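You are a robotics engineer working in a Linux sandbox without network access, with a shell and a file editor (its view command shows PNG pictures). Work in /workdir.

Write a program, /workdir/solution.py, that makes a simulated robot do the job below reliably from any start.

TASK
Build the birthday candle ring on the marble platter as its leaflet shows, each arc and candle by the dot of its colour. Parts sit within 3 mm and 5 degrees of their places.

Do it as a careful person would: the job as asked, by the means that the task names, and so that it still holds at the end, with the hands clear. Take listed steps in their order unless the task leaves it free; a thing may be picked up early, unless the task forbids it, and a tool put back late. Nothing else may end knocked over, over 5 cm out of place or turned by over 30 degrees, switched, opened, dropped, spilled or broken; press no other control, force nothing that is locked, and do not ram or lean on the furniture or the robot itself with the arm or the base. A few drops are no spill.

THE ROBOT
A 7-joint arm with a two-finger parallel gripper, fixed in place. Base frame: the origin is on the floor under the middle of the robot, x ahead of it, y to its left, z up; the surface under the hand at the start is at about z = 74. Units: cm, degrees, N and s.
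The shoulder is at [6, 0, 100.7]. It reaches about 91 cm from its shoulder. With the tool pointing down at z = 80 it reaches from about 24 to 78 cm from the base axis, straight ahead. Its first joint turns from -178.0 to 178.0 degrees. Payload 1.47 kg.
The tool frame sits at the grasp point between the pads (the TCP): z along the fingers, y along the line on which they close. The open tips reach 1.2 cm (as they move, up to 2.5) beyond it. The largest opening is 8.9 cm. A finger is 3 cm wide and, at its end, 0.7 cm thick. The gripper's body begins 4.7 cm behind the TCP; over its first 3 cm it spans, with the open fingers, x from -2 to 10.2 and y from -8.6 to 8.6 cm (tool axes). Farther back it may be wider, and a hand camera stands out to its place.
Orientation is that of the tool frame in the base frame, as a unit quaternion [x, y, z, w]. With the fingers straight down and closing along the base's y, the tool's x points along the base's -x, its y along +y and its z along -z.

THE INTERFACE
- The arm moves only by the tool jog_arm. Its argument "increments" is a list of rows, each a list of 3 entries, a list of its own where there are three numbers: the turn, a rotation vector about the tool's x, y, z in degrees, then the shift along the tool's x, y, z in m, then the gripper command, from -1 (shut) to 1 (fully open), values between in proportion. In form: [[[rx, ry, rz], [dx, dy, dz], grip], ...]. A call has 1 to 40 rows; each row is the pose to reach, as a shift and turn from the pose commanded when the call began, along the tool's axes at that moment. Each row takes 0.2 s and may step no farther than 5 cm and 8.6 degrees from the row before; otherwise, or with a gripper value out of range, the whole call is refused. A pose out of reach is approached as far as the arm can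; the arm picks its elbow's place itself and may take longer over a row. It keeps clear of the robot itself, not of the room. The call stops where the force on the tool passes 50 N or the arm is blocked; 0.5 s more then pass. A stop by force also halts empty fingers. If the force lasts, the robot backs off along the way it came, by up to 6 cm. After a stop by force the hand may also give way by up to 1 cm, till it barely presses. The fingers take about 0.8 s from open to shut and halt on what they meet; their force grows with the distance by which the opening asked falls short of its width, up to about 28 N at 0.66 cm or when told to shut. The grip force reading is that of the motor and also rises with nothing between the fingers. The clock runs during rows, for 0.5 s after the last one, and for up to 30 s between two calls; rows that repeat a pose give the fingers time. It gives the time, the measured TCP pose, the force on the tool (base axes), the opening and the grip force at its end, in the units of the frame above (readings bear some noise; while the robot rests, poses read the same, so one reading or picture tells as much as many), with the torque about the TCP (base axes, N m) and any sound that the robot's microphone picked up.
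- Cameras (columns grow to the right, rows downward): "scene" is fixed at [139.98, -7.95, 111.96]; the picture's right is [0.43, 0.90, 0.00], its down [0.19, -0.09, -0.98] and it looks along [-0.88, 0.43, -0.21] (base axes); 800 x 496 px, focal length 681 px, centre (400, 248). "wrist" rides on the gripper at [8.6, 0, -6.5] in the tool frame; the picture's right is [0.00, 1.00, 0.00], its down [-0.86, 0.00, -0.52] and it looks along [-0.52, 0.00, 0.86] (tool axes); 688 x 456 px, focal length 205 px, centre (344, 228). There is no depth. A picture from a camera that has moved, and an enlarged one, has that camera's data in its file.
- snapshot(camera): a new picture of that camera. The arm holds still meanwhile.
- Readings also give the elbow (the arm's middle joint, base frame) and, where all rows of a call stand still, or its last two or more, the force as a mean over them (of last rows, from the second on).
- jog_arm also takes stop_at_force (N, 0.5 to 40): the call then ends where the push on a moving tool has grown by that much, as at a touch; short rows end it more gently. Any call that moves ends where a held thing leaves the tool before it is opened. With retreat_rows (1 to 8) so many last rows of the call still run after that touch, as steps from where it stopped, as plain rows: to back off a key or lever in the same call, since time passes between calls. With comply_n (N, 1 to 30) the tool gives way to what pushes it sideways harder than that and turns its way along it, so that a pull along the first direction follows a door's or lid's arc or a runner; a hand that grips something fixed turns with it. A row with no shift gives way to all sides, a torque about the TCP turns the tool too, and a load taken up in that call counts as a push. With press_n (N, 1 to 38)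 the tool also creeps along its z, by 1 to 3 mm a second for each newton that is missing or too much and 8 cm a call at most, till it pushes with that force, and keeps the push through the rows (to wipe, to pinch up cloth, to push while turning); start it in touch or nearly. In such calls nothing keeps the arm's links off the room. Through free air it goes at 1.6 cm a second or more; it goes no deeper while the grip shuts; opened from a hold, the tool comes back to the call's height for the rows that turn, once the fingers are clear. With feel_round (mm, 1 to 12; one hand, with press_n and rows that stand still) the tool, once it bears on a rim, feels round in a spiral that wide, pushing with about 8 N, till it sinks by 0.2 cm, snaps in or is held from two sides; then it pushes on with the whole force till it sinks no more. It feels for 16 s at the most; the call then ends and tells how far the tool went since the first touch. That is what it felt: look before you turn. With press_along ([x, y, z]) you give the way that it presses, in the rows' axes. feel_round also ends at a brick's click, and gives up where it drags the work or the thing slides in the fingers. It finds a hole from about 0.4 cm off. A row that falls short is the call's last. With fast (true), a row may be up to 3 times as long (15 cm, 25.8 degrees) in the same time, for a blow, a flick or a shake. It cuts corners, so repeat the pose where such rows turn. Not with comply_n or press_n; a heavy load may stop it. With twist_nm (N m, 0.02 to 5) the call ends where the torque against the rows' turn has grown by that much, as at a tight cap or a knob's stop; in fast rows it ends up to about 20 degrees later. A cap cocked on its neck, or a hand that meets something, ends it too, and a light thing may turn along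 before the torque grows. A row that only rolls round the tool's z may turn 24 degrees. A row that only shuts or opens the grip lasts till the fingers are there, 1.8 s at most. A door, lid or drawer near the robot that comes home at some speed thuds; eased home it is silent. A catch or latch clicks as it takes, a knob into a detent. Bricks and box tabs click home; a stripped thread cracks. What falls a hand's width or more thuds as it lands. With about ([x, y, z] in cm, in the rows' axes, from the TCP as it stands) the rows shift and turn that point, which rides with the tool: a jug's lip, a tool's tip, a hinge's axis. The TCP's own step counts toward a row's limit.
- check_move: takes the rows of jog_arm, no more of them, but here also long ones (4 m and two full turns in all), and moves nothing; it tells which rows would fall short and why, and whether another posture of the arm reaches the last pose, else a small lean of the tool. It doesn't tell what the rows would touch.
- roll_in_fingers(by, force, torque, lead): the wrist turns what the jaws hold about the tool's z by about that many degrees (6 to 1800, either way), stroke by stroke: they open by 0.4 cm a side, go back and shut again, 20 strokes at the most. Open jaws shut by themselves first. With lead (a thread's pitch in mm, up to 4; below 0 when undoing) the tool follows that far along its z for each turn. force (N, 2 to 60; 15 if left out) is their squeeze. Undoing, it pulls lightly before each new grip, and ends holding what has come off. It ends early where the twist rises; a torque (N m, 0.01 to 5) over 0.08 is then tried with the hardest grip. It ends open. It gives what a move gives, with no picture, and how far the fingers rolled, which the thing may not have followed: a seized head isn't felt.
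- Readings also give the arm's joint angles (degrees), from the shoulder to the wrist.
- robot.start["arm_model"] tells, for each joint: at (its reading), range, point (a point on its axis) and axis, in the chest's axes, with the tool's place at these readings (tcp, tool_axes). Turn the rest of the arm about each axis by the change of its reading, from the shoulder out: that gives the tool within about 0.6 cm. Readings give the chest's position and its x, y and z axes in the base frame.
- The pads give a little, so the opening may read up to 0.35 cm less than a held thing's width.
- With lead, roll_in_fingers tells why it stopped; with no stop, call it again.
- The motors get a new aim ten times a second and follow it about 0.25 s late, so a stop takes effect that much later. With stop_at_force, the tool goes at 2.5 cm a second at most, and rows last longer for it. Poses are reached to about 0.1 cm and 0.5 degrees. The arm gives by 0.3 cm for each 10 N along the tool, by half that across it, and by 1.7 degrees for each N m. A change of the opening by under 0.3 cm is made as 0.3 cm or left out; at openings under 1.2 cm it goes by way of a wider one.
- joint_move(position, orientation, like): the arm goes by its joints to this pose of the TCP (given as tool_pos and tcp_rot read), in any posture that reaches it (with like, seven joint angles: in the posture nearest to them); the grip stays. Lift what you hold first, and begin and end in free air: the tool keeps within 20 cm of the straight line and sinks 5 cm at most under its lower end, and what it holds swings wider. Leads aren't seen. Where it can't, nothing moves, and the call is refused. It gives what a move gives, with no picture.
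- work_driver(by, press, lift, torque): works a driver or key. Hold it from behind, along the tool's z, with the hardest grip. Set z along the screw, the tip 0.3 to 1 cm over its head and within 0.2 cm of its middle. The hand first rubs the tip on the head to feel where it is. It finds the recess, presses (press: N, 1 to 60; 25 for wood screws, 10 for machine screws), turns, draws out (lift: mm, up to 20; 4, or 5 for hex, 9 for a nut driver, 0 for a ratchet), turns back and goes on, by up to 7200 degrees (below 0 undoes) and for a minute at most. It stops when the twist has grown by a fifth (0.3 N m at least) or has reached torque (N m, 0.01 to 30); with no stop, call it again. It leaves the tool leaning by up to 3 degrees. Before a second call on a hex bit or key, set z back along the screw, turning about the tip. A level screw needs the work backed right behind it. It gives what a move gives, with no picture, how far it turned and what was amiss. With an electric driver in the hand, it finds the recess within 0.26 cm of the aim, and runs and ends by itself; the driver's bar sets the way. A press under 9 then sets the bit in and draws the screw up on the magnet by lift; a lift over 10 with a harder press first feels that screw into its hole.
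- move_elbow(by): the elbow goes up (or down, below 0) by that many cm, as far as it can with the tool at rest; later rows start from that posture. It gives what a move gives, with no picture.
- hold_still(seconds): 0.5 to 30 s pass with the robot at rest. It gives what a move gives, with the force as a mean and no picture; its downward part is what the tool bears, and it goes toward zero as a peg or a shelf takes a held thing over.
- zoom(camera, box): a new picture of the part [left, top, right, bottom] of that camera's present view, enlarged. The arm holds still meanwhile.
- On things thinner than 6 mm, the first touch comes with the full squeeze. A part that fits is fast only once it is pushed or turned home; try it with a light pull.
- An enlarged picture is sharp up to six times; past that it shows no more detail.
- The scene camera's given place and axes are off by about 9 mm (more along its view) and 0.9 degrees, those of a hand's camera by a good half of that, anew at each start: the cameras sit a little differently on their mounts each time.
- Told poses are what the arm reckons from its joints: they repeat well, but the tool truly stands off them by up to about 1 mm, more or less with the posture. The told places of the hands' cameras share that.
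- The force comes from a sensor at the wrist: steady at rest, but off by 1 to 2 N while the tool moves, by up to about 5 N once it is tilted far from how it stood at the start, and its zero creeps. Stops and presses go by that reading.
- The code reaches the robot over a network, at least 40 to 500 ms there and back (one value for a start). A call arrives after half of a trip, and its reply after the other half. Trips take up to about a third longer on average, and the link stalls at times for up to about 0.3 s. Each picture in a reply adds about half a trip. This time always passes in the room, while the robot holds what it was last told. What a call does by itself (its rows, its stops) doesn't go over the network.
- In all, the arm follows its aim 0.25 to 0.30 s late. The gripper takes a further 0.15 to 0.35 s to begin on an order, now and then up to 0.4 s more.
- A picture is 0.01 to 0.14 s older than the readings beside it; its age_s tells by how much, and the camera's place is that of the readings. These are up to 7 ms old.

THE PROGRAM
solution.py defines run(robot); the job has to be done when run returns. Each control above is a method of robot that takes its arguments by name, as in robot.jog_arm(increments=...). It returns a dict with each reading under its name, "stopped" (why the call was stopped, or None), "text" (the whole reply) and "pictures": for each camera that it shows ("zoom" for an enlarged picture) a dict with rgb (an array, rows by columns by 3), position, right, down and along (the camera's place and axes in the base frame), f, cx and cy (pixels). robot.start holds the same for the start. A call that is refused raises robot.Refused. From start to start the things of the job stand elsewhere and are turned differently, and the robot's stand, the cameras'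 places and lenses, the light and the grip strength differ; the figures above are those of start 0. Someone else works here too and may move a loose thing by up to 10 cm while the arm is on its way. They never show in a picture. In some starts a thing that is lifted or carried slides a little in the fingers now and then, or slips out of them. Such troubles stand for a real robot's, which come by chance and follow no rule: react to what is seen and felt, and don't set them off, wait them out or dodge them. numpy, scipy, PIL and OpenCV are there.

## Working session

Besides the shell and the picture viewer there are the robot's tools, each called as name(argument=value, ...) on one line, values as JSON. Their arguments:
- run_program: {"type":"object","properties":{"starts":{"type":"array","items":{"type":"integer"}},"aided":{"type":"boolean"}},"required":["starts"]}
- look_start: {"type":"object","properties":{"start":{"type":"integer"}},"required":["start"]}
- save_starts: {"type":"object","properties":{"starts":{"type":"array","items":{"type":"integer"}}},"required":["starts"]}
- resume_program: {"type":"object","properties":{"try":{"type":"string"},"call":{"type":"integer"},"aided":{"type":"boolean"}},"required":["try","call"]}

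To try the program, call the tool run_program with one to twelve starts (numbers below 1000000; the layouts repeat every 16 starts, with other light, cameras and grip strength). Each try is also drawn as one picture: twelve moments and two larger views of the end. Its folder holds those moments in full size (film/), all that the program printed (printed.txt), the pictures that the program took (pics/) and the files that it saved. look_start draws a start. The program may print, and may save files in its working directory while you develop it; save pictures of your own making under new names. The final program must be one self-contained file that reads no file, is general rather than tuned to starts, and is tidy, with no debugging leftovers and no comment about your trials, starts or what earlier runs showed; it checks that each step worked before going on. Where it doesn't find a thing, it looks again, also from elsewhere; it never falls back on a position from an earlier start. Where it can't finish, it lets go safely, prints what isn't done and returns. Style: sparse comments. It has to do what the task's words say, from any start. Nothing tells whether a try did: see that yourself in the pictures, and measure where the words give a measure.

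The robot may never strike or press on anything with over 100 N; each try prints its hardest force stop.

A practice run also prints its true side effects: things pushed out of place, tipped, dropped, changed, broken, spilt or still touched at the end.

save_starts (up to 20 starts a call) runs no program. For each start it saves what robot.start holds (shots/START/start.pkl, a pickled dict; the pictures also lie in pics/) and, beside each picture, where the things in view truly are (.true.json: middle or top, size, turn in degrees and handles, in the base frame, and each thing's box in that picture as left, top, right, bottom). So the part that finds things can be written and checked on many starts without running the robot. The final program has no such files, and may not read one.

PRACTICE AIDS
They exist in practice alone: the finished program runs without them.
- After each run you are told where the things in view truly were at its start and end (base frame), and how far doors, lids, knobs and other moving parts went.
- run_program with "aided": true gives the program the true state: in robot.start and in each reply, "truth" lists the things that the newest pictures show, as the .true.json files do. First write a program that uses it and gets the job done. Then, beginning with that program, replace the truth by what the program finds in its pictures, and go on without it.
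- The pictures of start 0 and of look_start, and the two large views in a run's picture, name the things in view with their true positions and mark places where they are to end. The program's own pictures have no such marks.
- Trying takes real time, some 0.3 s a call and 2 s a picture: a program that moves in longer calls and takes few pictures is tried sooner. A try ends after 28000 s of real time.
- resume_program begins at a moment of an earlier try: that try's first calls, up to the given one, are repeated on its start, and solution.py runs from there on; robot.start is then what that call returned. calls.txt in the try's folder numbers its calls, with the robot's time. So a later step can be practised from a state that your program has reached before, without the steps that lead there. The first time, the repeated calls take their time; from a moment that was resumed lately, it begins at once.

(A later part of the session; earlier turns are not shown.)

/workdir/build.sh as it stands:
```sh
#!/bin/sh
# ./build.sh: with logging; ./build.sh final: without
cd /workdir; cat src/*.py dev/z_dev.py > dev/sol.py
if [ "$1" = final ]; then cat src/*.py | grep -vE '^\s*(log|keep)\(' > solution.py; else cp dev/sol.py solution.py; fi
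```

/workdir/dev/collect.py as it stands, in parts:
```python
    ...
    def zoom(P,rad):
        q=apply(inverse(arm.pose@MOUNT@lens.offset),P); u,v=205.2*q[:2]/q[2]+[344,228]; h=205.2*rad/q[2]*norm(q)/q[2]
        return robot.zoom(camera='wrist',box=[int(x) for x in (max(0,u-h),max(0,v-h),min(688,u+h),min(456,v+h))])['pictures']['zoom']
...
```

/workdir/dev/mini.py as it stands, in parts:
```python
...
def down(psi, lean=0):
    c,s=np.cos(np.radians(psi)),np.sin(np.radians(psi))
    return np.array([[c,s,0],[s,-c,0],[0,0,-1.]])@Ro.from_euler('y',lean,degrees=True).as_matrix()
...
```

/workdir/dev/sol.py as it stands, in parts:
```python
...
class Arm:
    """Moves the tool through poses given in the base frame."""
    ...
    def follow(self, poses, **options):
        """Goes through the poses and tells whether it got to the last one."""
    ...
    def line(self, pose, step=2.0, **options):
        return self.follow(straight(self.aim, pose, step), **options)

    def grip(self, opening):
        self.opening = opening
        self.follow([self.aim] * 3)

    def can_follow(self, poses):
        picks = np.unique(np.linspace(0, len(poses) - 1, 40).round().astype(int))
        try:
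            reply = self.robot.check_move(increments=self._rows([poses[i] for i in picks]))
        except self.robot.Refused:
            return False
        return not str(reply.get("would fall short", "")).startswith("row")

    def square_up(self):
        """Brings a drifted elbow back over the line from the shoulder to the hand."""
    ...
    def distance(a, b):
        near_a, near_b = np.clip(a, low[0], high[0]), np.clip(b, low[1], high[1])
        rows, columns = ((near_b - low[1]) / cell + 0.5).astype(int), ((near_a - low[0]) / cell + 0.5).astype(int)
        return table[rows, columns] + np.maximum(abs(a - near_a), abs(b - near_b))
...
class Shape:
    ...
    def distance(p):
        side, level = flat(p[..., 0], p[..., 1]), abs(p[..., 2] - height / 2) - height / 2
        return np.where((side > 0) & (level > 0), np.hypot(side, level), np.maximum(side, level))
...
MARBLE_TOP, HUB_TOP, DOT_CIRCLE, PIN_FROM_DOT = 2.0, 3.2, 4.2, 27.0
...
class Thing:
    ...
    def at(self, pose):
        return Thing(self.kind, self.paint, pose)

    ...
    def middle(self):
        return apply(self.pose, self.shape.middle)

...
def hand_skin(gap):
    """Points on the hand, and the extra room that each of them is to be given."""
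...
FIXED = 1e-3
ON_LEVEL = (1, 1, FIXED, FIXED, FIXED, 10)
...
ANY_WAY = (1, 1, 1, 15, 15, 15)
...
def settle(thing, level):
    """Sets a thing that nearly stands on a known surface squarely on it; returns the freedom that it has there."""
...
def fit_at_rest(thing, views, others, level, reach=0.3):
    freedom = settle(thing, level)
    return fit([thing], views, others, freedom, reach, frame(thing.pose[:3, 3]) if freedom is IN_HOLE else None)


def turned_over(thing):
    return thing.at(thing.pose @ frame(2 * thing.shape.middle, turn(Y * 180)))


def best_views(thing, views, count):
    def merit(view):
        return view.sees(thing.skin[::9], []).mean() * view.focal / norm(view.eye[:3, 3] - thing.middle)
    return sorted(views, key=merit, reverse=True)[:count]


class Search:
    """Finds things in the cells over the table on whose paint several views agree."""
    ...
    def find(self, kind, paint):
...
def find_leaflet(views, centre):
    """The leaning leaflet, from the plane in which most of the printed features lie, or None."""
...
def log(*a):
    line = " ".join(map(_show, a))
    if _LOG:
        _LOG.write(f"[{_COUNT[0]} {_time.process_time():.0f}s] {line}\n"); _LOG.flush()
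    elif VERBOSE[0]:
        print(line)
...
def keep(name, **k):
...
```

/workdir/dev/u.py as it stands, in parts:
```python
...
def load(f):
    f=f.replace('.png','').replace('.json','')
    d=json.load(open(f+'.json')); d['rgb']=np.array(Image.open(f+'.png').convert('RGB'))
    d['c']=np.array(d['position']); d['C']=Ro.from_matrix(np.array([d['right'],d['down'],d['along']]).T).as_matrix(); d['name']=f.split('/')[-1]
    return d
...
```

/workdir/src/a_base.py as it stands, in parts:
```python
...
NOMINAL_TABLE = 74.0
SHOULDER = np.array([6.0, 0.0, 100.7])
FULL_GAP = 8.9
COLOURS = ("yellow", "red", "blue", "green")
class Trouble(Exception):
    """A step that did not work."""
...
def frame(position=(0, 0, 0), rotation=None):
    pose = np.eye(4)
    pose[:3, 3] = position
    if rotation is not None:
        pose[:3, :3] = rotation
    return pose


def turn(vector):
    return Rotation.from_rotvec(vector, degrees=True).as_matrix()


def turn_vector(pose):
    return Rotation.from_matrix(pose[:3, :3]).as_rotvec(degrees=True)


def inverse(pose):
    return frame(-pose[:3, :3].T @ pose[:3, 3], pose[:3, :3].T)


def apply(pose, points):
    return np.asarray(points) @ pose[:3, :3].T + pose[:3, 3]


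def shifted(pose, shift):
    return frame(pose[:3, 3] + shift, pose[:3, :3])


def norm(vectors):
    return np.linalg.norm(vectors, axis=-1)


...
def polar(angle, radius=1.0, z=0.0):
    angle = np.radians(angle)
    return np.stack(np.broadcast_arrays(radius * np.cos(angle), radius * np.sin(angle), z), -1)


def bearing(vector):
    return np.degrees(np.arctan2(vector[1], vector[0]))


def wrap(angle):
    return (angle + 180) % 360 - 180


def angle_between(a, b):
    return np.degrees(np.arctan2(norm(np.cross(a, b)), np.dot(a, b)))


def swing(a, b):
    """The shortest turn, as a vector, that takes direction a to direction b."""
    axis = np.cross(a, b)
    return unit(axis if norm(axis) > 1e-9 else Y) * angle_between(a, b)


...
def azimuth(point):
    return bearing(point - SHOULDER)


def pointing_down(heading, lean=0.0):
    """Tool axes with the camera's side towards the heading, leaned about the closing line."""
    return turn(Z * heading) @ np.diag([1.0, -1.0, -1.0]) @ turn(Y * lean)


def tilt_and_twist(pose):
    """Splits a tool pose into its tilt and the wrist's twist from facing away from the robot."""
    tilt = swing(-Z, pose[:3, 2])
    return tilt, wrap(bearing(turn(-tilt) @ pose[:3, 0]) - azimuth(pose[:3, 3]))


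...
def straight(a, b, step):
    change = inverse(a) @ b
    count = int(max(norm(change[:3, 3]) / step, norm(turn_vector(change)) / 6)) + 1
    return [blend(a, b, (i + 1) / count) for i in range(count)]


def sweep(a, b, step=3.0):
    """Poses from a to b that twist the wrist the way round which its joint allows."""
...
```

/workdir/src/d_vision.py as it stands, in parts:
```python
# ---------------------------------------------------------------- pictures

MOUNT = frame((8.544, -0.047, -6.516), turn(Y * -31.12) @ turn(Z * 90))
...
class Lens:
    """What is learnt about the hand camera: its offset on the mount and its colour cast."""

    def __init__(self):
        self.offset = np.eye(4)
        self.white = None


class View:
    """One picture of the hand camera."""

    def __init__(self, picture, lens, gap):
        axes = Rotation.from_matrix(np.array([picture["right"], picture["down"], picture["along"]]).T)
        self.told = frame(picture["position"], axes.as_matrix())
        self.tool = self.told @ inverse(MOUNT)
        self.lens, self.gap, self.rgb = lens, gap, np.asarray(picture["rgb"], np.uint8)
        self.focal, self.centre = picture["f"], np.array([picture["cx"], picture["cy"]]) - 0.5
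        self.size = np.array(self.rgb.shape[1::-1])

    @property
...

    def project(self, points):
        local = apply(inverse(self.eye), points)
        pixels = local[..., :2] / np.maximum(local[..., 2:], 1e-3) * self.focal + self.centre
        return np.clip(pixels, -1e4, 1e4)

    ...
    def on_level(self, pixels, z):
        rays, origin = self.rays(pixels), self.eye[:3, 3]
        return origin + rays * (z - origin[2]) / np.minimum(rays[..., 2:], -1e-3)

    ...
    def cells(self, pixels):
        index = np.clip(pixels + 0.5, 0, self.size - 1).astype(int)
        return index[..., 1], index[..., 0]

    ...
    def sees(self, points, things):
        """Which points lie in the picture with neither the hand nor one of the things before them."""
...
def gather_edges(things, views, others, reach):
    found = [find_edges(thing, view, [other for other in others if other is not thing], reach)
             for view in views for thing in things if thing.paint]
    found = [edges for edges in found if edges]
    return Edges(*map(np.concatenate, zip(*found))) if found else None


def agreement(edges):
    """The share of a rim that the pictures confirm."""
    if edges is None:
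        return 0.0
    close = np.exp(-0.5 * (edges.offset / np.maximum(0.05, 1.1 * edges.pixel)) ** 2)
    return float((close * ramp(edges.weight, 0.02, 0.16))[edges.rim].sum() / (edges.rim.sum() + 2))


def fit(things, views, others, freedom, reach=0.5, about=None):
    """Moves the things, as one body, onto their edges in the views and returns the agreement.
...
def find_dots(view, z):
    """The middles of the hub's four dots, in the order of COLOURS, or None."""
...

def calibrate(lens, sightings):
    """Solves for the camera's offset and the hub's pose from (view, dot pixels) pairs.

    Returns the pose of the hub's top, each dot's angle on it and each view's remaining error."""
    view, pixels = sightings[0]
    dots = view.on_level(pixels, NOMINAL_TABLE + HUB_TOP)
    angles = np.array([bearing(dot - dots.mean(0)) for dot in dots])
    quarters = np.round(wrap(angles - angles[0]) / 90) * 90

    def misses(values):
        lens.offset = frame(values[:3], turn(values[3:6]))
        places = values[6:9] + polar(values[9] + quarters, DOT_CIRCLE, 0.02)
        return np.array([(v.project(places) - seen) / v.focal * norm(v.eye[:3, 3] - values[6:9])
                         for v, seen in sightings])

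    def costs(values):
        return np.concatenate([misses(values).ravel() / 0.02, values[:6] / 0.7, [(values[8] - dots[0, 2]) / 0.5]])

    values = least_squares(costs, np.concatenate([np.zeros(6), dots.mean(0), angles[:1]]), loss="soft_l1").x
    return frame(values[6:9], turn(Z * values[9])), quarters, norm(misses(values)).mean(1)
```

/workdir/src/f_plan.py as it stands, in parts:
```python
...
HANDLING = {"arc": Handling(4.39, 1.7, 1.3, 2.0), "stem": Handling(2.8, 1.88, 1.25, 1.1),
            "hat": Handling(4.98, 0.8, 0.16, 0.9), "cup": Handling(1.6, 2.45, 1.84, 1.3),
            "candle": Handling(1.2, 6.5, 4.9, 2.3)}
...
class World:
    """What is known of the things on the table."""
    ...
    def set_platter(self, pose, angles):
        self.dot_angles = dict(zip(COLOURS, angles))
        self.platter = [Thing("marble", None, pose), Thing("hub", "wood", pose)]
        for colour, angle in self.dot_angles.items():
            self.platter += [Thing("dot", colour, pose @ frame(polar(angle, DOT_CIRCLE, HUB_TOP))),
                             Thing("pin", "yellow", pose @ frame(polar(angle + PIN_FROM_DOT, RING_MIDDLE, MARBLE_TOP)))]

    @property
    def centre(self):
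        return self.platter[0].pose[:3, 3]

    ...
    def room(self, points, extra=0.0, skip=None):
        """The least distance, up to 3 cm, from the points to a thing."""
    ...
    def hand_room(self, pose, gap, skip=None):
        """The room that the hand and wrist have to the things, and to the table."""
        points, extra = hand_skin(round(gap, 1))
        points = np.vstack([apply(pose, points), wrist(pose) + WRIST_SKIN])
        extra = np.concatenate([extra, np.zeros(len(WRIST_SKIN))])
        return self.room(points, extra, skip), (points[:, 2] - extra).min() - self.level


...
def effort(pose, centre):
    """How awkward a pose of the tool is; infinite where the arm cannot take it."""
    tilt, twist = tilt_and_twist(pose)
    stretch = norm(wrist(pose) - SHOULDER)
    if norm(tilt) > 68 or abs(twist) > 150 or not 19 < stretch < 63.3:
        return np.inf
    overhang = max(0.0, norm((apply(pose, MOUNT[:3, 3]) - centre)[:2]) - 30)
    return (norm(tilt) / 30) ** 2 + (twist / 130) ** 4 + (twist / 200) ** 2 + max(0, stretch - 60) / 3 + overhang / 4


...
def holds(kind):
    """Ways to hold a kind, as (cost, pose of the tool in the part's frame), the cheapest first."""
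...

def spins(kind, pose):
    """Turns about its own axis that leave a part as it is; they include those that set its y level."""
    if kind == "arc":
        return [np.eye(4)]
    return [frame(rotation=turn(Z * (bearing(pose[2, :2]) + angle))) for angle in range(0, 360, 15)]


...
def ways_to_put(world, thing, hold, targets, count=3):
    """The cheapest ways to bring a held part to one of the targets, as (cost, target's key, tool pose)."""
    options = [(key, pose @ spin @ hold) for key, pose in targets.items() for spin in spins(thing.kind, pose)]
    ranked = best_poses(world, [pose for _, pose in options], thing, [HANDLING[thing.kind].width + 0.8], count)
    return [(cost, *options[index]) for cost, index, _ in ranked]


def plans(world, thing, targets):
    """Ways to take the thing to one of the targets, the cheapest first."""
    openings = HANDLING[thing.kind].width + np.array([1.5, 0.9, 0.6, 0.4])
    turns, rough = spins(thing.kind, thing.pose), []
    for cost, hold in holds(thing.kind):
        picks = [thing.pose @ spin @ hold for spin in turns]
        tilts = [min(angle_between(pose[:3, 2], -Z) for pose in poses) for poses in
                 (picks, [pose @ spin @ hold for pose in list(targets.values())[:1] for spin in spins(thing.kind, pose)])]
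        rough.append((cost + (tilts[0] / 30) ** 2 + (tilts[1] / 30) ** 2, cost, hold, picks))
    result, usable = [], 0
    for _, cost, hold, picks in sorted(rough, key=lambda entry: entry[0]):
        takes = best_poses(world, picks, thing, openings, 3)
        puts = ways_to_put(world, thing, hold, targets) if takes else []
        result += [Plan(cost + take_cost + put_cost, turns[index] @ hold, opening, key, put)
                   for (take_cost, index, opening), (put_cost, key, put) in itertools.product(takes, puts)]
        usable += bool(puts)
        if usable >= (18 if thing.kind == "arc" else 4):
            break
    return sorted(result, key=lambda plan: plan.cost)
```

View /workdir/v/a.png

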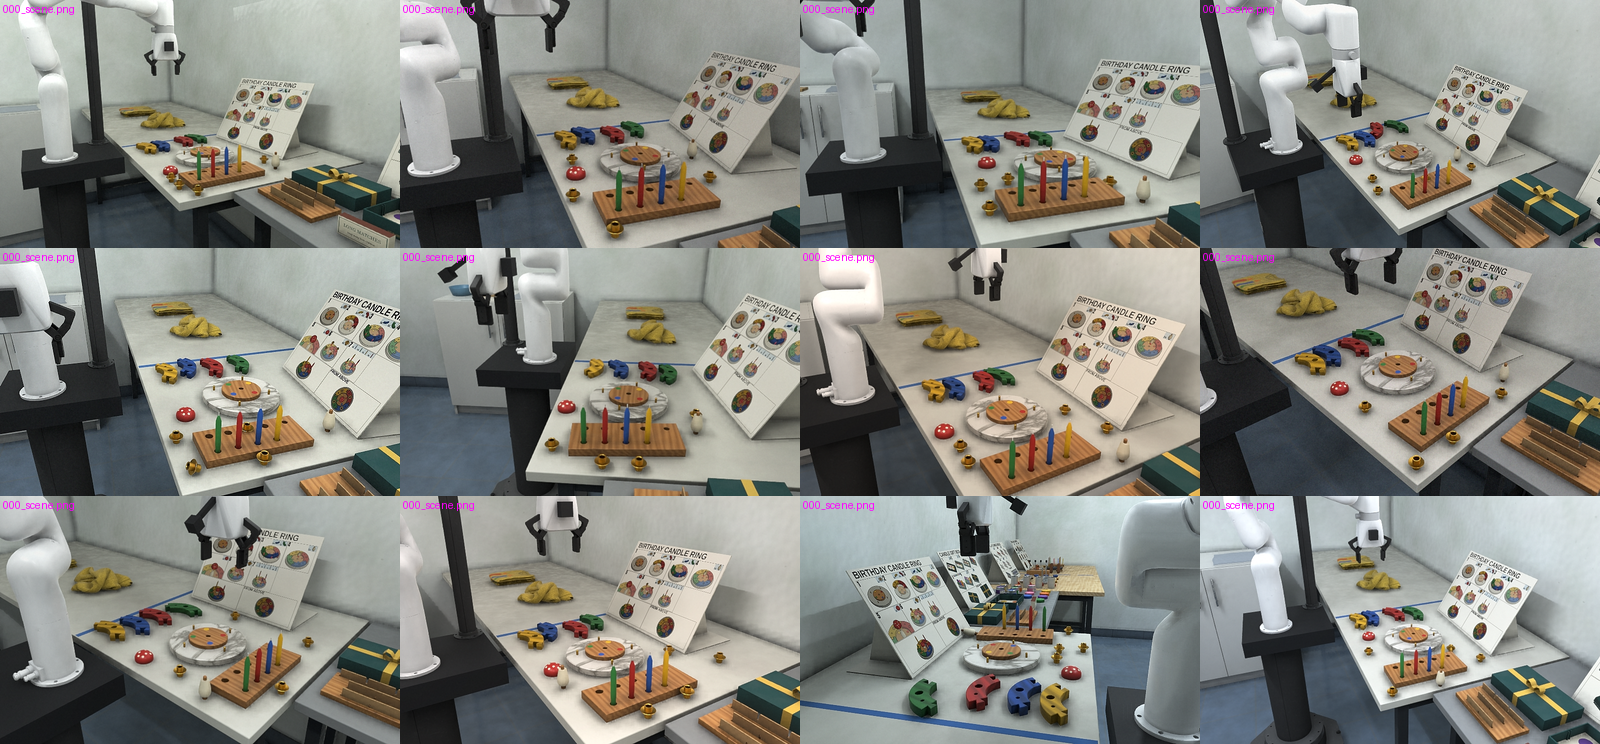

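```bash
cd /workdir && cat > src/g_job.py <<'E'
# ---------------------------------------------------------------- the job

STEPS = ([("arc", colour) for colour in COLOURS] + [("stem", None), ("hat", None)]
         + [("cup", colour) for colour in COLOURS] + [("candle", colour) for colour in COLOURS])
HOSTS = {"hat": "stem", "cup": "arc", "candle": "cup"}
SEARCH_ORDER = ("arc", "hat", "candle", "cup", "stem")
REST_TILTS = {"arc": 0, "hat": 50, "candle": 90, "cup": 63, "stem": 75}
# Where the camera looks from: azimuth beside the platter's, distance from the shoulder, height, lean.
SURVEY = ((33, 42, 30, 33), (0, 42, 30, 33), (-33, 42, 30, 33), (-40, 58, 33, 28), (-14, 60, 33, 28),
          (12, 60, 33, 28), (36, 58, 33, 28), (20, 50, 35, 55), (5, 50, 35, 55), (-10, 50, 35, 55))


def paint_of(step):
    return {"stem": "cream", "hat": "red", "cup": "yellow"}.get(step[0], step[1])


def name_of(step):
    return f"{step[0]} by the {step[1]} dot" if step[1] else f"toadstool {step[0]}"


def misplacement(thing, pose):
    """How far the thing is shifted and turned from the pose."""
    turned = norm(turn_vector(inverse(pose) @ thing.pose))
    if thing.kind != "arc":
        turned = angle_between(pose[:3, 2], thing.pose[:3, 2])
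    return norm(thing.middle - thing.at(pose).middle), turned


class Builder:
    def __init__(self, robot):
        self.robot, self.arm, self.world = robot, Arm(robot), World()
        self.lenses = {"wrist": Lens(), "scene": Lens()}
        self.views, self.vacated = [], []
        self.held = self.in_hand = None
        self.failures = collections.Counter()

    # ------------------------------------------------------------ looking

    def view(self, picture, camera):
        return View(picture, self.lenses[camera], self.arm.gap, None if camera == "wrist" else self.arm.pose)

    def wide_view(self):
        return self.view(self.robot.snapshot(camera="wrist")["pictures"]["wrist"], "wrist")

    def close_view(self, points, margin, camera="wrist"):
        whole = self.view(self.robot.start["pictures"][camera], camera)
        if camera == "wrist":
            whole.told = self.arm.pose @ MOUNT
        pixels = whole.project((points[:, None] + margin * np.vstack([np.eye(3), -np.eye(3)])).reshape(-1, 3))
        low = np.clip(pixels.min(0), 0, whole.size - 40)
        high = np.clip(pixels.max(0), low + 40, whole.size)
        reply = self.robot.zoom(camera=camera, box=[int(edge) for edge in (*low, *high)])
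        return self.view(reply["pictures"]["zoom"], camera)

    def overlook(self, heading, radius, height, lean):
        rotation = pointing_down(heading, lean)
        eye = SHOULDER * (1, 1, 0) + polar(heading, radius, self.world.level + height)
        try:
            self.travel(frame(eye - rotation @ MOUNT[:3, 3], rotation), 17)
        except Trouble:
            log("no overlook", heading, radius)
            return None
        return self.wide_view()

    def circle(self, thing, distance, twists=(-80, 0, 80), margin=1.5):
        """Close views of the thing from several sides."""
        views, heading = [], azimuth(thing.middle)
        for twist in twists:
            for back, lean in itertools.product(distance + np.array([0, 4, 8]), (0, 15, 30, 42)):
                rotation = turn(polar(heading - 90, lean)) @ pointing_down(heading + twist)
                pose = frame(thing.middle - back * rotation[:, 2], rotation)
                if (effort(pose, self.world.centre) < np.inf and min(self.world.hand_room(pose, FULL_GAP)) > 1.6
                        and self.arm.can_follow(self.route(self.arm.aim, pose))):
                    self.travel(pose)
                    views.append(self.close_view(thing.skin, margin))
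                    break
        return views

    def find_platter(self):
        """Looks round until the dots on the hub are seen, and notes roughly where it is."""
        first = azimuth(self.world.centre if self.world.platter else self.arm.pose[:3, 3])
        for aside in (0, 15, 40, -15, -40, -80, 80):
            view = self.overlook(np.clip(first + aside, -100, 100), 46, 38, 30)
            dots = find_dots(view, self.world.level + HUB_TOP) if view else None
            if dots is not None:
                self.world.set_platter(*platter_from(dots))
                return
        raise Trouble("the platter is not to be seen")

    def locate_platter(self, views):
        """Places the platter by its dots; the first time, that also calibrates the hand camera."""
        lens = self.lenses["wrist"]
        first_time = lens.white is None
        sightings = [(view, find_dots(view, self.world.level + HUB_TOP)) for view in views]
        sightings = [(view, view.project(dots)) for view, dots in sightings if dots is not None]
        if len(sightings) < (6 if first_time else 2):
            raise Trouble("the platter's dots were not seen often enough")
        pose, angles, errors = calibrate(lens, sightings, first_time)
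        log("platter", pose, errors, lens.offset)
        if np.sort(errors)[-2] > 0.2:
            raise Trouble("the platter moved while it was looked at")
        self.world.set_platter(pose, angles)
        if first_time:
            lens.white = table_white(views, self.world.centre)
            for view in views:
                view.forget_colours()

    def survey(self):
        """Looks over the table from many sides and notes where everything is."""
        world = self.world
        self.arm.opening = FULL_GAP
        close_ups = []
        if self.lenses["wrist"].white is None:
            self.find_platter()
            close_ups = self.circle(world.platter[1], 17, (-100, 100, 0), 3)
        heading = azimuth(world.centre)
        views = [view for view in (self.overlook(heading + aside, *rest) for aside, *rest in SURVEY) if view]
        self.locate_platter(close_ups + views)
        keep("survey", views=views, things=world.things)
        leaflets = [thing for thing in world.fixtures if thing.kind == "leaflet"]
        leaflet = find_leaflet(views, world.centre)
        world.fixtures = [leaflet] if leaflet else leaflets
        world.seated = {step: thing for step, thing in world.seated.items() if self.sits_well(step, views)}
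        search = Search(views, world.centre, 46, world.built + world.fixtures)
        rack = search.find("rack", "wood")
        world.fixtures += [rack] if rack else []
        missing = sorted((step for step in STEPS if step not in world.seated), key=lambda s: SEARCH_ORDER.index(s[0]))
        found = [search.find(step[0], paint_of(step)) for step in missing]
        world.loose = [thing for thing in found if thing]
        for step, thing in itertools.product(missing, list(world.loose)):
            shift, turned = misplacement(thing, world.seat(step))
            if (thing.kind, thing.paint) == (step[0], paint_of(step)) and shift < 0.22 and turned < 4:
                world.seated[step] = thing.at(world.seat(step))
                world.loose.remove(thing)
        self.views = views

    def sits_well(self, step, views):
        seated = self.world.seated[step]
        thing, others = seated.at(seated.pose), [other for other in self.world.things if other is not seated]
        score = fit([thing], best_views(thing, views, 6), others, (0.2, 0.2, 0.03, 2, 2, 2), 0.3)
        shift, turned = misplacement(thing, self.world.seat(step))
        log("sits", step, score, shift, turned)
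        return score > 0.45 and shift < 0.3 and turned < 5

    # ------------------------------------------------------------ moving

    def route(self, start, end, height=7.0):
        """A way up, across at the least clear height, and down."""
        points = hand_skin(round(max(self.arm.opening, self.arm.gap), 1))[0][::3]
        if self.held:
            points = np.vstack([points, apply(self.in_hand, self.held.shape.skin)])
        across = [start] + sweep(start, end, 2.5 if self.held else 3.5)
        lowest = np.array([apply(pose, points)[:, 2].min() for pose in across]) - self.world.level
        for top in np.arange(height, 20, 1.5):
            raised = [shifted(pose, Z * max(0.0, top - low)) for pose, low in zip(across, lowest)]
            if all(self.world.room(apply(pose, points)) > 1.5 for pose in raised):
                break
        way = [start, *raised, end]
        return [pose for a, b in zip(way, way[1:]) for pose in straight(a, b, 1.5 if a is start or b is end else 4.5)]

    def travel(self, end, height=7.0):
        way = self.route(self.arm.aim, end, height)
        if not self.arm.can_follow(way):
            self.arm.square_up()
            if not self.arm.can_follow(way):
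                raise Trouble("a pose is out of reach")
        if not self.arm.follow(way + [end]):
            raise Trouble(self.arm.reply["stopped"] or "the arm fell short")

    def back_off(self):
        """Lets go, low over whatever is below, and raises the hand."""
        arm = self.arm
        if self.held and self.still_holds():
            drop = self.held.at(arm.pose @ self.in_hand).skin[:, 2].min() - self.world.level
            arm.line(shifted(arm.aim, -Z * drop), 0.3, stop_at_force=3)
        if arm.opening < arm.gap - 0.2 or arm.gap < 1:
            arm.grip(min(FULL_GAP, arm.gap + 1.2))
        self.held = None
        arm.line(shifted(arm.aim, Z * max(0.0, self.world.level + 18 - arm.aim[2, 3])))
        arm.square_up()

    # ------------------------------------------------------------ taking

    def examine(self, thing):
        """Makes sure of the pose of a part that is not standing, and of which end is which."""
        self.arm.opening = FULL_GAP
        views = self.circle(thing, 9) + best_views(thing, self.views, 2)
        others = [other for other in self.world.things if other is not thing]
        fits = [(fit([guess], views, others, ANY_WAY, 0.5), guess) for guess in (thing, turned_over(thing))]
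        log("examined", *fits[0], *fits[1])
        score, best = max(fits, key=lambda pair: pair[0])
        if score < 0.4:
            raise Trouble("the part is not where it was seen")
        thing.pose = best.pose
        self.views = self.views + views[:-2]

    def choose(self, thing, targets):
        """The cheapest plan that the arm can follow, or None."""
        @functools.lru_cache(maxsize=None)
        def in_reach(numbers):
            pose = np.reshape(numbers, (4, 4))
            return self.arm.can_follow(sweep(self.arm.aim, shifted(pose, Z * 9)) + straight(shifted(pose, Z * 9), pose, 2))

        for plan in plans(self.world, thing, targets)[:30]:
            if all(in_reach(tuple(pose.ravel())) for pose in (thing.pose @ plan.hold, plan.put)):
                return plan
        return None

    def resting_places(self, thing):
        """Poses on free parts of the table from which an awkwardly lying part is easier to take."""
        places = {}
        free = [spot for spot in self.vacated if self.world.room(spot + polar(np.arange(0, 360, 30), 3, 1)) > 2]
        for index, spot in enumerate(sorted(free, key=lambda spot: abs(norm(spot - SHOULDER) - 60))[:3]):
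            rotation = turn(Z * (azimuth(spot) + 180)) @ turn(Y * REST_TILTS[thing.kind])
            lying = thing.at(frame(spot - rotation @ thing.shape.middle, rotation))
            places[index] = shifted(lying.pose, Z * (self.world.level - lying.skin[:, 2].min()))
        return places

    def look_again(self, thing):
        """From just above the part, makes sure that it and its neighbours are where they were seen."""
        others = [other for other in self.world.things if other is not thing]
        before, view = thing.pose, self.close_view(thing.skin, 1.2)
        if settle(thing, self.world.level) is not ON_LEVEL:
            fit_at_rest(thing, [view] + best_views(thing, self.views, 4), others, self.world.level)
        score = fit([thing], [view], others, ON_LEVEL, 0.5)
        log("look", thing, score, thing.pose[:3, 3] - before[:3, 3])
        keep("look", view=view, thing=thing, others=others)
        if score < 0.42 or misplacement(thing, before)[0] > 0.6:
            raise Trouble("the part is not where it was seen")
        neighbours = [other for other in self.world.loose + self.world.fixtures
                      if other is not thing and other.distance(thing.middle) < 16]
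        view = self.wide_view() if neighbours and sum(self.failures.values()) < 6 else None
        for other in neighbours if view else []:
            edges = gather_edges([other], [view], self.world.things, 0.3)
            if edges and edges.rim.sum() > 25 and edges.painted[edges.rim].mean() < 0.25:
                log("gone", other, edges.painted[edges.rim].mean())
                keep("gone", view=view, thing=other, others=others)
                raise Trouble("something next to the part has been moved")

    def still_holds(self):
        return abs(self.arm.gap - HANDLING[self.held.kind].width + 0.1) < 0.45

    def take(self, thing, plan):
        arm = self.arm
        arm.opening = plan.opening
        grasp = thing.pose @ plan.hold
        tips = apply(grasp, hand_skin(round(plan.opening, 1))[0])[:, 2].min()
        rise = Z * max(4.0, thing.skin[:, 2].max() + 2.0 - tips)
        self.travel(shifted(grasp, rise), 13)
        self.look_again(thing)
        grasp = thing.pose @ plan.hold
        if not (arm.line(shifted(grasp, rise - Z * 1.1)) and arm.line(grasp, 0.4, stop_at_force=5)):
            raise Trouble("the fingers met something on their way down")
        log("at grasp", inverse(grasp) @ arm.pose, arm.force)
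        arm.grip(0.0)
        self.held, self.in_hand = thing, inverse(arm.pose) @ thing.pose
        log("gap", arm.gap, arm.force)
        if not self.still_holds():
            raise Trouble("the fingers did not close on the part")
        self.world.loose.remove(thing)
        if abs(thing.skin[:, 2].min() - self.world.level) < 0.2:
            self.vacated.append(np.append(thing.middle[:2], self.world.level))
        if thing.kind != "arc":
            self.in_hand = centred(self.in_hand, HANDLING[thing.kind].height)
        view = self.close_view(apply(arm.pose @ self.in_hand, thing.shape.skin), 0.8)
        thing.pose = view.tool @ self.in_hand
        keep("gripped", view=view, thing=thing, others=self.world.things)
        score = fit([thing], [view], self.world.things, (0.1, 0.1, FIXED, FIXED, FIXED, 3 if thing.kind == "arc" else FIXED), 0.2)
        log("gripped", score, inverse(view.tool) @ thing.pose @ inverse(self.in_hand))
        self.in_hand = inverse(view.tool) @ thing.pose

    # ------------------------------------------------------------ fitting

    def check_hold(self):
        """Measures how the part sits in the fingers now; returns the close view of it."""
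        thing = self.held
        if not self.still_holds():
            raise Trouble("the part slipped out of the fingers")
        skin = apply(self.arm.pose @ self.in_hand, thing.shape.skin)
        view = self.close_view(skin, 0.8)
        thing.pose = view.tool @ self.in_hand
        keep("hold", view=view, side=self.close_view(skin, 4, "scene"), thing=thing, others=self.world.things)
        edges = gather_edges([thing], [view], self.world.things, 0.1)
        free = thing.at(thing.pose)
        score = fit([free], [view], self.world.things, (0.5, 0.05, 0.5, 0.5, 10, 0.5), 1.2, view.tool)
        log("hold", self.arm.gap, agreement(edges), score, inverse(view.tool) @ free.pose @ inverse(self.in_hand))
        if score > agreement(edges) + 0.1:
            log("SLID")
            self.in_hand = inverse(view.tool) @ free.pose

    def find_seat(self, step):
        """Measures the seat from where the hand is now."""
        world = self.world
        others = world.things + [self.held.at(self.arm.pose @ self.in_hand)]
        view, before = self.wide_view(), world.centre
        score = fit(world.built, [view], others, (0.5, 0.5, FIXED, FIXED, FIXED, 3), 0.5)
        log("platter", score, world.centre - before)
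        keep("seat", view=view, others=others)
        if score < 0.4:
            raise Trouble("the platter is not where it was seen")
        seat = world.seat(step)
        if step[0] in ("cup", "candle"):
            host = world.seated[HOSTS[step[0]], step[1]]
            seen = host.at(host.pose)
            view = self.close_view(seat[None, :3, 3] + Z, 3.0)
            score = fit([seen], [view], [other for other in others if other is not host], (0.05, 0.05) + (FIXED,) * 4, 0.2)
            log("host", score, seen.middle - host.middle)
            seat = shifted(seat, seen.middle - host.middle)
        return seat

    def tool_for(self, target, like):
        """The pose of the tool nearest to `like` that has the held part at the target."""
        part = inverse(target) @ like @ self.in_hand
        spin = 0 if self.held.kind == "arc" else bearing(turn(swing(part[:3, 2], Z)) @ part[:3, 0])
        return target @ frame(rotation=turn(Z * spin)) @ inverse(self.in_hand)

    def insert(self, step, put):
        arm, depth = self.arm, HANDLING[step[0]].depth
        self.travel(shifted(put, Z * (depth + 1.6)))
        for attempt in range(4):
            self.check_hold()
            put = self.tool_for(self.find_seat(step), put)
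            if not arm.line(shifted(put, Z * (depth + 0.3)), 0.7):
                raise Trouble("the part met something over its seat")
            log("mouth", inverse(shifted(put, Z * (depth + 0.3))) @ arm.pose)
            arm.line(shifted(put, -Z * 0.3), 0.15, stop_at_force=6)
            log("pushed", arm.pose[:3, 3] - put[:3, 3], arm.force)
            if arm.pose[2, 3] - put[2, 3] > 0.18 and attempt:
                arm.follow([arm.aim] * 2, press_n=10, feel_round=4, press_along=(-arm.aim[2, :3]).tolist())
                arm.aim = arm.pose
                log("felt", arm.pose[:3, 3] - put[:3, 3], arm.force, arm.reply["text"][:300])
            if arm.pose[2, 3] - put[2, 3] <= 0.18:
                return
            arm.line(shifted(arm.aim, Z * (put[2, 3] + depth + 1.6 - arm.aim[2, 3])), 0.7)
        raise Trouble("the part does not go into its seat")

    def release(self):
        arm, thing = self.arm, self.held
        thing.pose = arm.pose @ self.in_hand
        self.held = None
        arm.opening = arm.gap + 0.9
        arm.follow([arm.pose] * 3)
        tips = apply(arm.pose, hand_skin(round(arm.opening, 1))[0])[:, 2].min()
        if not arm.line(shifted(arm.aim, Z * max(4.0, thing.skin[:, 2].max() + 2.5 - tips)), 1.0):
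            raise Trouble("the hand did not come clear")

    def carry_out(self, steps):
        """Does one of the steps, which all take the same sort of part."""
        world = self.world
        parts = [thing for thing in world.loose if (thing.kind, thing.paint) == (steps[0][0], paint_of(steps[0]))]
        if not parts:
            raise Trouble("the part is not to be seen")
        seats = {step: world.seat(step) for step in steps}
        for thing in sorted(parts, key=lambda part: -part.tilt - norm(part.middle - SHOULDER)):
            if thing.tilt > 25:
                self.examine(thing)
            plan = self.choose(thing, seats) or self.choose(thing, self.resting_places(thing))
            if plan:
                break
        else:
            raise Trouble("the part cannot be gripped where it is")
        log("PLAN", thing, plan.target, plan.cost, plan.opening, *[np.array([norm(tilt_and_twist(p)[0]), tilt_and_twist(p)[1]]).round() for p in (thing.pose @ plan.hold, plan.put)])
        self.take(thing, plan)
        if plan.target not in seats:
            self.travel(shifted(plan.put, Z * 1.5))
            self.back_off()
            self.survey()
            return
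        self.insert(plan.target, plan.put)
        self.release()
        world.seated[plan.target] = thing.at(world.seat(plan.target))
        if not self.sits_well(plan.target, [self.close_view(thing.skin, 1.0)]):
            raise Trouble("the part does not sit as it should")

    def next_steps(self):
        """The first open step, or all open cups, since these may go in any order."""
        seated = self.world.seated
        ready = [step for step in STEPS if step not in seated and self.failures[step] < 5
                 and (step[0] not in HOSTS or (HOSTS[step[0]], step[1]) in seated)]
        return [step for step in ready if step == ready[0] or step[0] == ready[0][0] == "cup"]

    def build(self):
        reasons, known, checked = {}, False, False
        for _ in range(70):
            steps = self.next_steps() if known else []
            if checked and not steps or self.failures["survey"] >= 5:
                break
            try:
                if steps:
                    checked = False
                    self.carry_out(steps)
                else:
                    self.back_off()
                    self.survey()
                    known = checked = True
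            except (Trouble, self.robot.Refused) as trouble:
                key = steps[0] if steps else "survey"
                log("TROUBLE", key, trouble)
                self.failures[key] += 1
                reasons[key], known = trouble, False
        self.back_off()
        for step in STEPS:
            if step not in self.world.seated:
                print(f"Not done: {name_of(step)} ({reasons.get(step, reasons.get('survey', 'it has no seat yet'))}).")


def run(robot):
    Builder(robot).build()
E
python3 - <<'E'
p='src/d_vision.py'; s=open(p).read()
s=s.replace('''    """What is learnt about the hand camera: its offset on the mount and its colour cast."""''','''    """What is learnt about a camera: its offset on the mount and its colour cast."""''')
s=s.replace('''    """One picture of the hand camera."""

    def __init__(self, picture, lens, gap):''','''    """One picture. The tool's pose need not be given where it is of the hand camera."""

    def __init__(self, picture, lens, gap, tool=None):''')
s=s.replace("self.tool = self.told @ inverse(MOUNT)\n","self.tool = self.told @ inverse(MOUNT) if tool is None else tool\n")
s=s.replace('''    def project(self, points):''','''    def forget_colours(self):
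        for name in ("balanced", "contrast", "paints"):
            vars(self).pop(name, None)

    def project(self, points):''')
s=s[:s.index("def calibrate(")]+'''def platter_from(dots):
    """The platter's pose, with x towards the first dot, and each dot's angle on it."""
    angles = np.array([bearing(dot - dots.mean(0)) for dot in dots])
    return frame(dots.mean(0) - Z * HUB_TOP, turn(Z * angles[0])), np.round(wrap(angles - angles[0]) / 90) * 90


def calibrate(lens, sightings, with_lens):
    """Solves for the platter's pose, and the camera's offset if asked, from (view, dot pixels) pairs.

    Returns that pose, each dot's angle on the platter and each view's remaining error."""
    view, pixels = sightings[0]
    rough, angles = platter_from(view.on_level(pixels, NOMINAL_TABLE + HUB_TOP))

    def misses(values):
        if with_lens:
            lens.offset = frame(values[:3], turn(values[3:6]))
        places = values[6:9] + polar(values[9] + angles, DOT_CIRCLE, HUB_TOP + 0.02)
        return np.array([(v.project(places) - seen) / v.focal * norm(v.eye[:3, 3] - places.mean(0))
                         for v, seen in sightings])

    def costs(values):
        return np.concatenate([misses(values).ravel() / 0.03, values[:6] / 0.7, [(values[8] - NOMINAL_TABLE) / 0.3]])

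    values = least_squares(costs, [0] * 6 + [*rough[:3, 3], bearing(rough[:3, 0])], loss="soft_l1").x
    return frame(values[6:9], turn(Z * values[9])), angles, norm(misses(values)).mean(1)


def table_white(views, centre):
    ring = centre + polar(np.arange(0, 360, 4), 13)
    return np.median(np.vstack([view.rgb[view.cells(view.project(ring))][view.sees(ring, [])] for view in views]), 0)


'''
open(p,'w').write(s)
p='src/f_plan.py'; s=open(p).read()
s=s.replace('''MARBLE_TOP)))]

''','''MARBLE_TOP)))]
        for step, thing in self.seated.items():
            thing.pose = self.seat(step)

''',1)
s=s.replace('''def spins(kind''','''def centred(in_hand, height):
    """A round part's pose in the tool frame once the pads have closed on it at that height."""
    rotation = turn(swing(in_hand[:3, 2], in_hand[:3, 2] * (1, 0, 1))) @ in_hand[:3, :3]
    return frame(apply(in_hand, Z * height) * (1, 0, 1) - height * rotation[:, 2], rotation)


def spins(kind''')
s=s.replace("    for cost, hold in holds(thing.kind):\n","    for cost, hold in holds(thing.kind) if targets else []:\n")
open(p,'w').write(s)
p='src/a_base.py'; s=open(p).read()
s=s.replace("norm(turn_vector(change)) / 6)","norm(turn_vector(change)) / 7.6)")
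open(p,'w').write(s)
E
./build.sh; cd dev; export OMP_NUM_THREADS=1 OPENBLAS_NUM_THREADS=1; cat > t11.py <<'E'
from w import *
import sys
for s in map(int,sys.argv[1:]):
    off,white,hub,q=pickle.load(open('cals.pkl','rb'))[s]
    T=[Thing(*x) for x in pickle.load(open(f'/tmp/known{s}.pkl','rb'))]
    W=World(); W.set_platter(shifted(hub,-Z*3.2),q); W.fixtures=[t for t in T if t.kind in('rack','leaflet')]; W.loose=[t for t in T if t.kind in HANDLING]; o=[]; t0=time.time()
    for step in STEPS:
        t=max([t for t in W.loose if (t.kind,t.paint)==(step[0],paint_of(step))],key=lambda p:p.tilt+norm(p.middle-SHOULDER))
        steps=[x for x in STEPS if x[0]=='cup' and x not in W.seated] if step[0]=='cup' else [step]
        P=plans(W,t,{x:W.seat(x) for x in steps}); W.loose.remove(t)
        if P:
            p=P[0]; a,b=[tilt_and_twist(x) for x in (t.pose@p.hold,p.put)]; step=p.target
            o.append(f'{t.kind[:2]}{p.cost:.1f}'+(f'(o{p.opening-HANDLING[t.kind].width:.1f} t{norm(a[0]):.0f},{norm(b[0]):.0f} w{a[1]:.0f},{b[1]:.0f})' if p.cost>2.5 else ''))
        else: o.append(f'{t.kind}:NONE(r{norm((t.middle-SHOULDER)[:2]):.0f} t{t.tilt:.0f} b{wrap(bearing(t.pose[:3,2])-azimuth(t.middle)):.0f})'); step=steps[0]
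        W.seated[step]=t.at(W.seat(step))
    print(s,*o,f'{time.time()-t0:.0f}s',flush=True)
E
python3 t11.py 1 2 4 5 6 10 > /tmp/a & python3 t11.py 11 12 13 14 15 16; wait; cat /tmp/a
```

```text
11 ar11.3(o1.5 t14,14 w-114,-23) ar4.0(o1.5 t0,0 w68,64) ar3.6(o1.5 t0,0 w65,-14) ar3.6(o1.5 t0,0 w-79,74) st4.3(o1.5 t0,0 w59,1) ha3.6(o1.5 t12,12 w7,1) cu2.6(o1.5 t0,0 w77,-2) cu2.4 cu4.3(o1.5 t0,0 w143,3) cu2.3 ca1.8 ca1.8 ca1.7 ca1.7 9s
12 ar4.2(o1.5 t0,0 w-70,-3) ar3.9(o1.5 t0,0 w73,58) ar3.7(o1.5 t0,0 w57,-29) ar3.8(o1.5 t0,0 w-98,68) st4.1(o1.5 t0,0 w-1,-4) ha2.3 cu8.6(o0.9 t36,36 w32,-2) cu6.0(o0.9 t0,0 w-41,3) cu2.7(o1.5 t0,0 w-20,4) cu4.0(o1.5 t0,0 w137,7) ca1.7 ca1.7 ca1.7 ca1.7 9s
13 arc:NONE(r21 t0 b159) ar3.7(o1.5 t0,0 w85,77) ar3.4(o1.5 t0,0 w84,-5) ar3.5(o1.5 t0,0 w-67,80) stem:NONE(r68 t75 b50) ha3.1(o1.5 t12,12 w-6,5) cu2.5 cu2.3 cu2.3 cu2.3 ca1.8 ca1.8 ca1.7 ca1.7 8s
14 ar6.6(o0.4 t0,0 w-90,-31) ar3.7(o1.5 t0,0 w70,53) ar3.7(o1.5 t0,0 w76,-35) ar4.0(o1.5 t0,0 w-106,62) st6.4(o1.5 t0,0 w146,-1) ha2.3 cu4.0(o1.5 t12,12 w23,3) cu2.4 cu2.3 cu2.3 ca1.7 ca1.8 ca1.7 ca1.8 8s
15 ar7.8(o0.6 t0,0 w-70,-12) ar4.0(o1.5 t0,0 w-49,-83) ar4.0(o1.5 t0,0 w89,-21) ar3.5(o1.5 t0,0 w-71,78) stem:NONE(r75 t0 b131) ha2.3 cu11.8(o0.4 t14,60 w87,2) cu6.8(o1.5 t36,36 w4,-4) cu2.5(o1.5 t0,0 w68,-4) cu2.3 ca2.2 ca1.8 ca2.3 ca1.8 9s
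16 ar6.5(o0.9 t0,0 w-76,-22) ar4.2(o1.5 t0,0 w-81,-98) ar3.6(o1.5 t0,0 w95,-13) ar3.5(o1.5 t0,0 w-76,73) st6.5(o1.5 t24,24 w12,-1) ha2.3 cu4.2(o1.5 t12,12 w-1,1) cu2.6(o1.5 t0,0 w76,-3) cu2.5(o1.5 t0,0 w39,7) cu2.4 ca2.1 ca1.7 ca1.7 ca1.8 9s
1 ar4.4(o0.9 t0,0 w-88,-22) ar3.7(o1.5 t0,0 w75,56) ar3.9(o1.5 t0,0 w71,-38) ar3.8(o1.5 t0,0 w-99,59) st5.0(o1.5 t0,0 w7,2) ha2.3 cu3.9(o1.5 t0,0 w-4,-2) cu3.6(o1.5 t0,0 w111,-4) cu2.3 cu2.3 ca1.7 ca1.7 ca1.7 ca1.7 8s
2 ar20.3(o0.4 t0,0 w-93,-30) ar4.3(o1.5 t0,0 w-68,-89) ar3.9(o1.5 t0,0 w79,-28) ar3.7(o1.5 t0,0 w-89,70) st6.5(o1.5 t24,24 w-4,-3) ha2.3 cu3.2(o1.5 t0,0 w32,-1) cu3.1(o0.9 t0,0 w32,5) cu2.3 cu2.3 ca1.7 ca1.7 ca1.7 ca1.7 9s
4 ar6.4(o1.5 t7,7 w-59,-6) ar3.9(o1.5 t0,0 w57,77) ar3.8(o1.5 t0,0 w107,6) ar3.7(o1.5 t0,0 w-74,86) st4.1(o1.5 t0,0 w1,2) ha2.3 cu3.5(o1.5 t12,12 w36,2) cu2.5(o1.5 t0,0 w-15,2) cu2.3 cu2.3 ca1.8 ca1.8 ca1.8 ca1.8 8s
5 ar3.6(o1.5 t0,0 w-78,-26) ar3.6(o1.5 t0,0 w86,57) ar3.7(o1.5 t0,0 w70,-37) ar3.6(o1.5 t0,0 w-94,55) st6.5(o1.5 t24,24 w7,-2) ha2.3 cu6.3(o1.5 t27,36 w55,53) cu6.1(o0.9 t0,0 w-53,1) cu2.6(o1.5 t0,0 w-44,5) cu2.3 ca2.2 ca1.7 ca1.7 ca1.8 8s
6 ar10.6(o1.5 t14,14 w-72,-9) ar4.9(o0.9 t0,0 w-82,-100) ar4.2(o1.5 t0,0 w112,-2) ar3.7(o1.5 t0,0 w-77,91) st4.2(o1.5 t0,0 w-0,-0) ha2.3 cu4.8(o1.5 t0,0 w-9,-0) cu3.6(o1.5 t0,0 w19,-1) cu2.3 cu2.4 ca1.8 ca1.8 ca1.7 ca1.7 9s
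10 ar4.6(o1.5 t0,0 w-96,-39) ar4.8(o0.9 t0,0 w-59,-87) ar3.8(o1.5 t0,0 w104,-13) ar3.6(o1.5 t0,0 w-81,73) st6.0(o1.5 t0,0 w140,-1) ha2.3 cu2.5(o1.5 t0,0 w68,1) cu2.3 cu2.3 cu2.3 ca2.1 ca1.7 ca1.7 ca1.8 9s
```

```bash
cd /workdir; sed -i 's/not 19 < stretch < 63.3/not 11.5 < stretch < 63.6/' src/f_plan.py; ./build.sh; cd dev; cat > t12.py <<'E'
from w import *
for s in (15,13):
    off,white,hub,q=pickle.load(open('cals.pkl','rb'))[s]
    T=[Thing(*x) for x in pickle.load(open(f'/tmp/known{s}.pkl','rb'))]
    W=World(); W.set_platter(shifted(hub,-Z*3.2),q); W.fixtures=[t for t in T if t.kind in('rack','leaflet')]; W.loose=[t for t in T if t.kind in HANDLING and t.kind!='arc']
    for c in COLOURS: W.seated['arc',c]=Thing('arc',c,W.seat(('arc',c)))
    t=[t for t in T if t.kind=='stem'][0]; print(t.middle,[(x.kind,x.middle.round(1)) for x in W.things if x.distance(t.middle)<12])
    for c,h in holds('stem'):
        P=[t.pose@x@h for x in spins('stem',t.pose)]; ok=[p for p in P if effort(p,W.centre)<99]
        r=[W.hand_room(p,3.4,t) for p in ok]; r=[round(a,2) for a,b in r if b>.06]
        print(round(c,1),round(np.degrees(np.arctan2(h[0,2],-h[2,2]))),len(ok),max(r) if r else None,len(ways_to_put(W,t,h,{0:W.seat(('stem',None))})),end=' | ')
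    print()
E
python3 t12.py
```

```text
[66.446 43.742 76.916] [('rack', array([57.5, 43. , 75. ])), ('candle', array([60.4, 47.5, 79.6])), ('candle', array([60.3, 38.3, 79.6])), ('candle', array([60.3, 42.9, 79.6])), ('candle', array([60.3, 33.7, 79.6])), ('stem', array([66.4, 43.7, 76.9]))]
1.1 -108 0 None 0 | 1.1 -96 0 None 0 | 1.1 96 0 None 0 | 1.1 108 0 None 0 | 1.2 0 0 None 3 | 1.3 -108 0 None 0 | 1.3 -96 0 None 0 | 1.3 -84 0 None 0 | 1.3 84 0 None 0 | 1.3 96 0 None 0 | 1.3 108 0 None 0 | 1.4 0 0 None 3 | 1.4 -108 0 None 0 | 1.4 -96 0 None 0 | 1.4 96 0 None 0 | 1.4 108 0 None 0 | 1.6 0 0 None 3 | 1.7 -108 0 None 0 | 1.7 -96 0 None 0 | 1.7 -84 0 None 0 | 1.7 84 0 None 0 | 1.7 96 0 None 0 | 1.7 108 0 None 0 | 1.8 -72 0 None 0 | 1.8 72 0 None 0 | 1.8 -12 2 -0.22 3 | 1.8 12 6 -0.2 3 | 1.8 -12 1 -0.33 3 | 1.8 12 5 -0.34 3 | 1.9 0 0 None 3 | 2.0 0 0 None 3 | 2.0 0 0 None 3 | 2.0 -12 1 -0.33 3 | 2.0 12 5 -0.37 3 | 2.1 -24 5 -0.63 3 | 2.1 24 9 -0.63 3 | 2.1 -60 5 None 0 | 2.1 60 9 -0.63 3 | 2.1 -24 5 -0.57 3 | 2.1 24 9 -0.65 3 | 2.2 -12 2 -0.12 3 | 2.2 0 0 None 3 | 2.2 12 6 -0.22 3 | 2.2 -36 5 -0.56 3 | 2.2 36 9 -0.56 3 | 2.2 -48 5 None 3 | 2.2 48 9 -0.63 3 | 2.4 -108 0 None 0 | 2.4 -96 0 None 0 | 2.4 -24 5 -0.64 3 | 2.4 -12 1 -0.16 3 | 2.4 0 0 None 3 | 2.4 12 5 -0.32 3 | 2.4 24 9 -0.64 3 | 2.4 96 0 None 0 | 2.4 108 0 None 0 | 2.4 -36 5 -0.62 3 | 2.4 36 9 -0.62 3 | 2.6 -108 0 None 0 | 2.6 -96 0 None 0 | 2.6 -84 0 None 0 | 2.6 -72 0 None 0 | 2.6 -60 5 None 0 | 2.6 -48 5 None 3 | 2.6 -36 5 -0.56 3 | 2.6 -24 5 -0.55 3 | 2.6 -12 1 -0.14 3 | 2.6 0 0 None 3 | 2.6 12 5 -0.38 3 | 2.6 24 9 -0.61 3 | 2.6 36 9 -0.56 3 | 2.6 48 9 -0.63 3 | 2.6 60 9 -0.63 3 | 2.6 72 0 None 0 | 2.6 84 0 None 0 | 2.6 96 0 None 0 | 2.6 108 0 None 0 | 2.7 0 0 None 3 | 
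[ 59.633 -40.986  75.612] [('leaflet', array([ 69.9, -22.8,  86.8])), ('rack', array([ 43.9, -43.4,  75. ])), ('candle', array([ 48.6, -46. ,  79.6])), ('stem', array([ 59.6, -41. ,  75.6]))]
1.1 -108 6 None 0 | 1.1 -96 6 None 0 | 1.1 96 6 None 0 | 1.1 108 6 None 0 | 1.2 0 0 None 3 | 1.3 -108 6 None 0 | 1.3 -96 6 None 0 | 1.3 -84 6 None 0 | 1.3 84 6 None 0 | 1.3 96 6 None 0 | 1.3 108 6 None 0 | 1.4 0 0 None 3 | 1.4 -108 6 -0.66 0 | 1.4 -96 6 -0.27 0 | 1.4 96 6 0.22 0 | 1.4 108 6 -0.88 0 | 1.6 0 0 None 3 | 1.7 -108 6 -0.52 0 | 1.7 -96 6 -0.27 0 | 1.7 -84 6 -0.26 0 | 1.7 84 6 -1.7 0 | 1.7 96 6 0.12 0 | 1.7 108 6 -0.9 0 | 1.8 -72 5 -0.27 0 | 1.8 72 5 -1.65 0 | 1.8 -12 0 None 3 | 1.8 12 0 None 3 | 1.8 -12 0 None 3 | 1.8 12 0 None 3 | 1.9 0 0 None 3 | 2.0 0 0 None 3 | 2.0 0 0 None 3 | 2.0 -12 0 None 3 | 2.0 12 0 None 3 | 2.1 -24 0 None 3 | 2.1 24 0 None 3 | 2.1 -60 3 None 0 | 2.1 60 4 None 3 | 2.1 -24 0 None 3 | 2.1 24 0 None 3 | 2.2 -12 0 None 3 | 2.2 0 0 None 3 | 2.2 12 0 None 3 | 2.2 -36 0 None 3 | 2.2 36 0 None 3 | 2.2 -48 1 None 3 | 2.2 48 3 None 3 | 2.4 -108 6 -0.19 0 | 2.4 -96 6 0.82 0 | 2.4 -24 0 None 3 | 2.4 -12 0 None 3 | 2.4 0 0 None 3 | 2.4 12 0 None 3 | 2.4 24 0 None 3 | 2.4 96 6 0.82 0 | 2.4 108 6 0.38 0 | 2.4 -36 0 None 3 | 2.4 36 0 None 3 | 2.6 -108 6 -0.1 0 | 2.6 -96 6 0.92 0 | 2.6 -84 6 0.57 0 | 2.6 -72 5 0.31 0 | 2.6 -60 3 None 0 | 2.6 -48 1 None 3 | 2.6 -36 0 None 3 | 2.6 -24 0 None 3 | 2.6 -12 0 None 3 | 2.6 0 0 None 3 | 2.6 12 0 None 3 | 2.6 24 0 None 3 | 2.6 36 0 None 3 | 2.6 48 3 None 3 | 2.6 60 4 None 3 | 2.6 72 5 -1.67 0 | 2.6 84 6 -1.52 0 | 2.6 96 6 0.92 0 | 2.6 108 6 0.55 0 | 2.7 0 0 None 3 | 
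```

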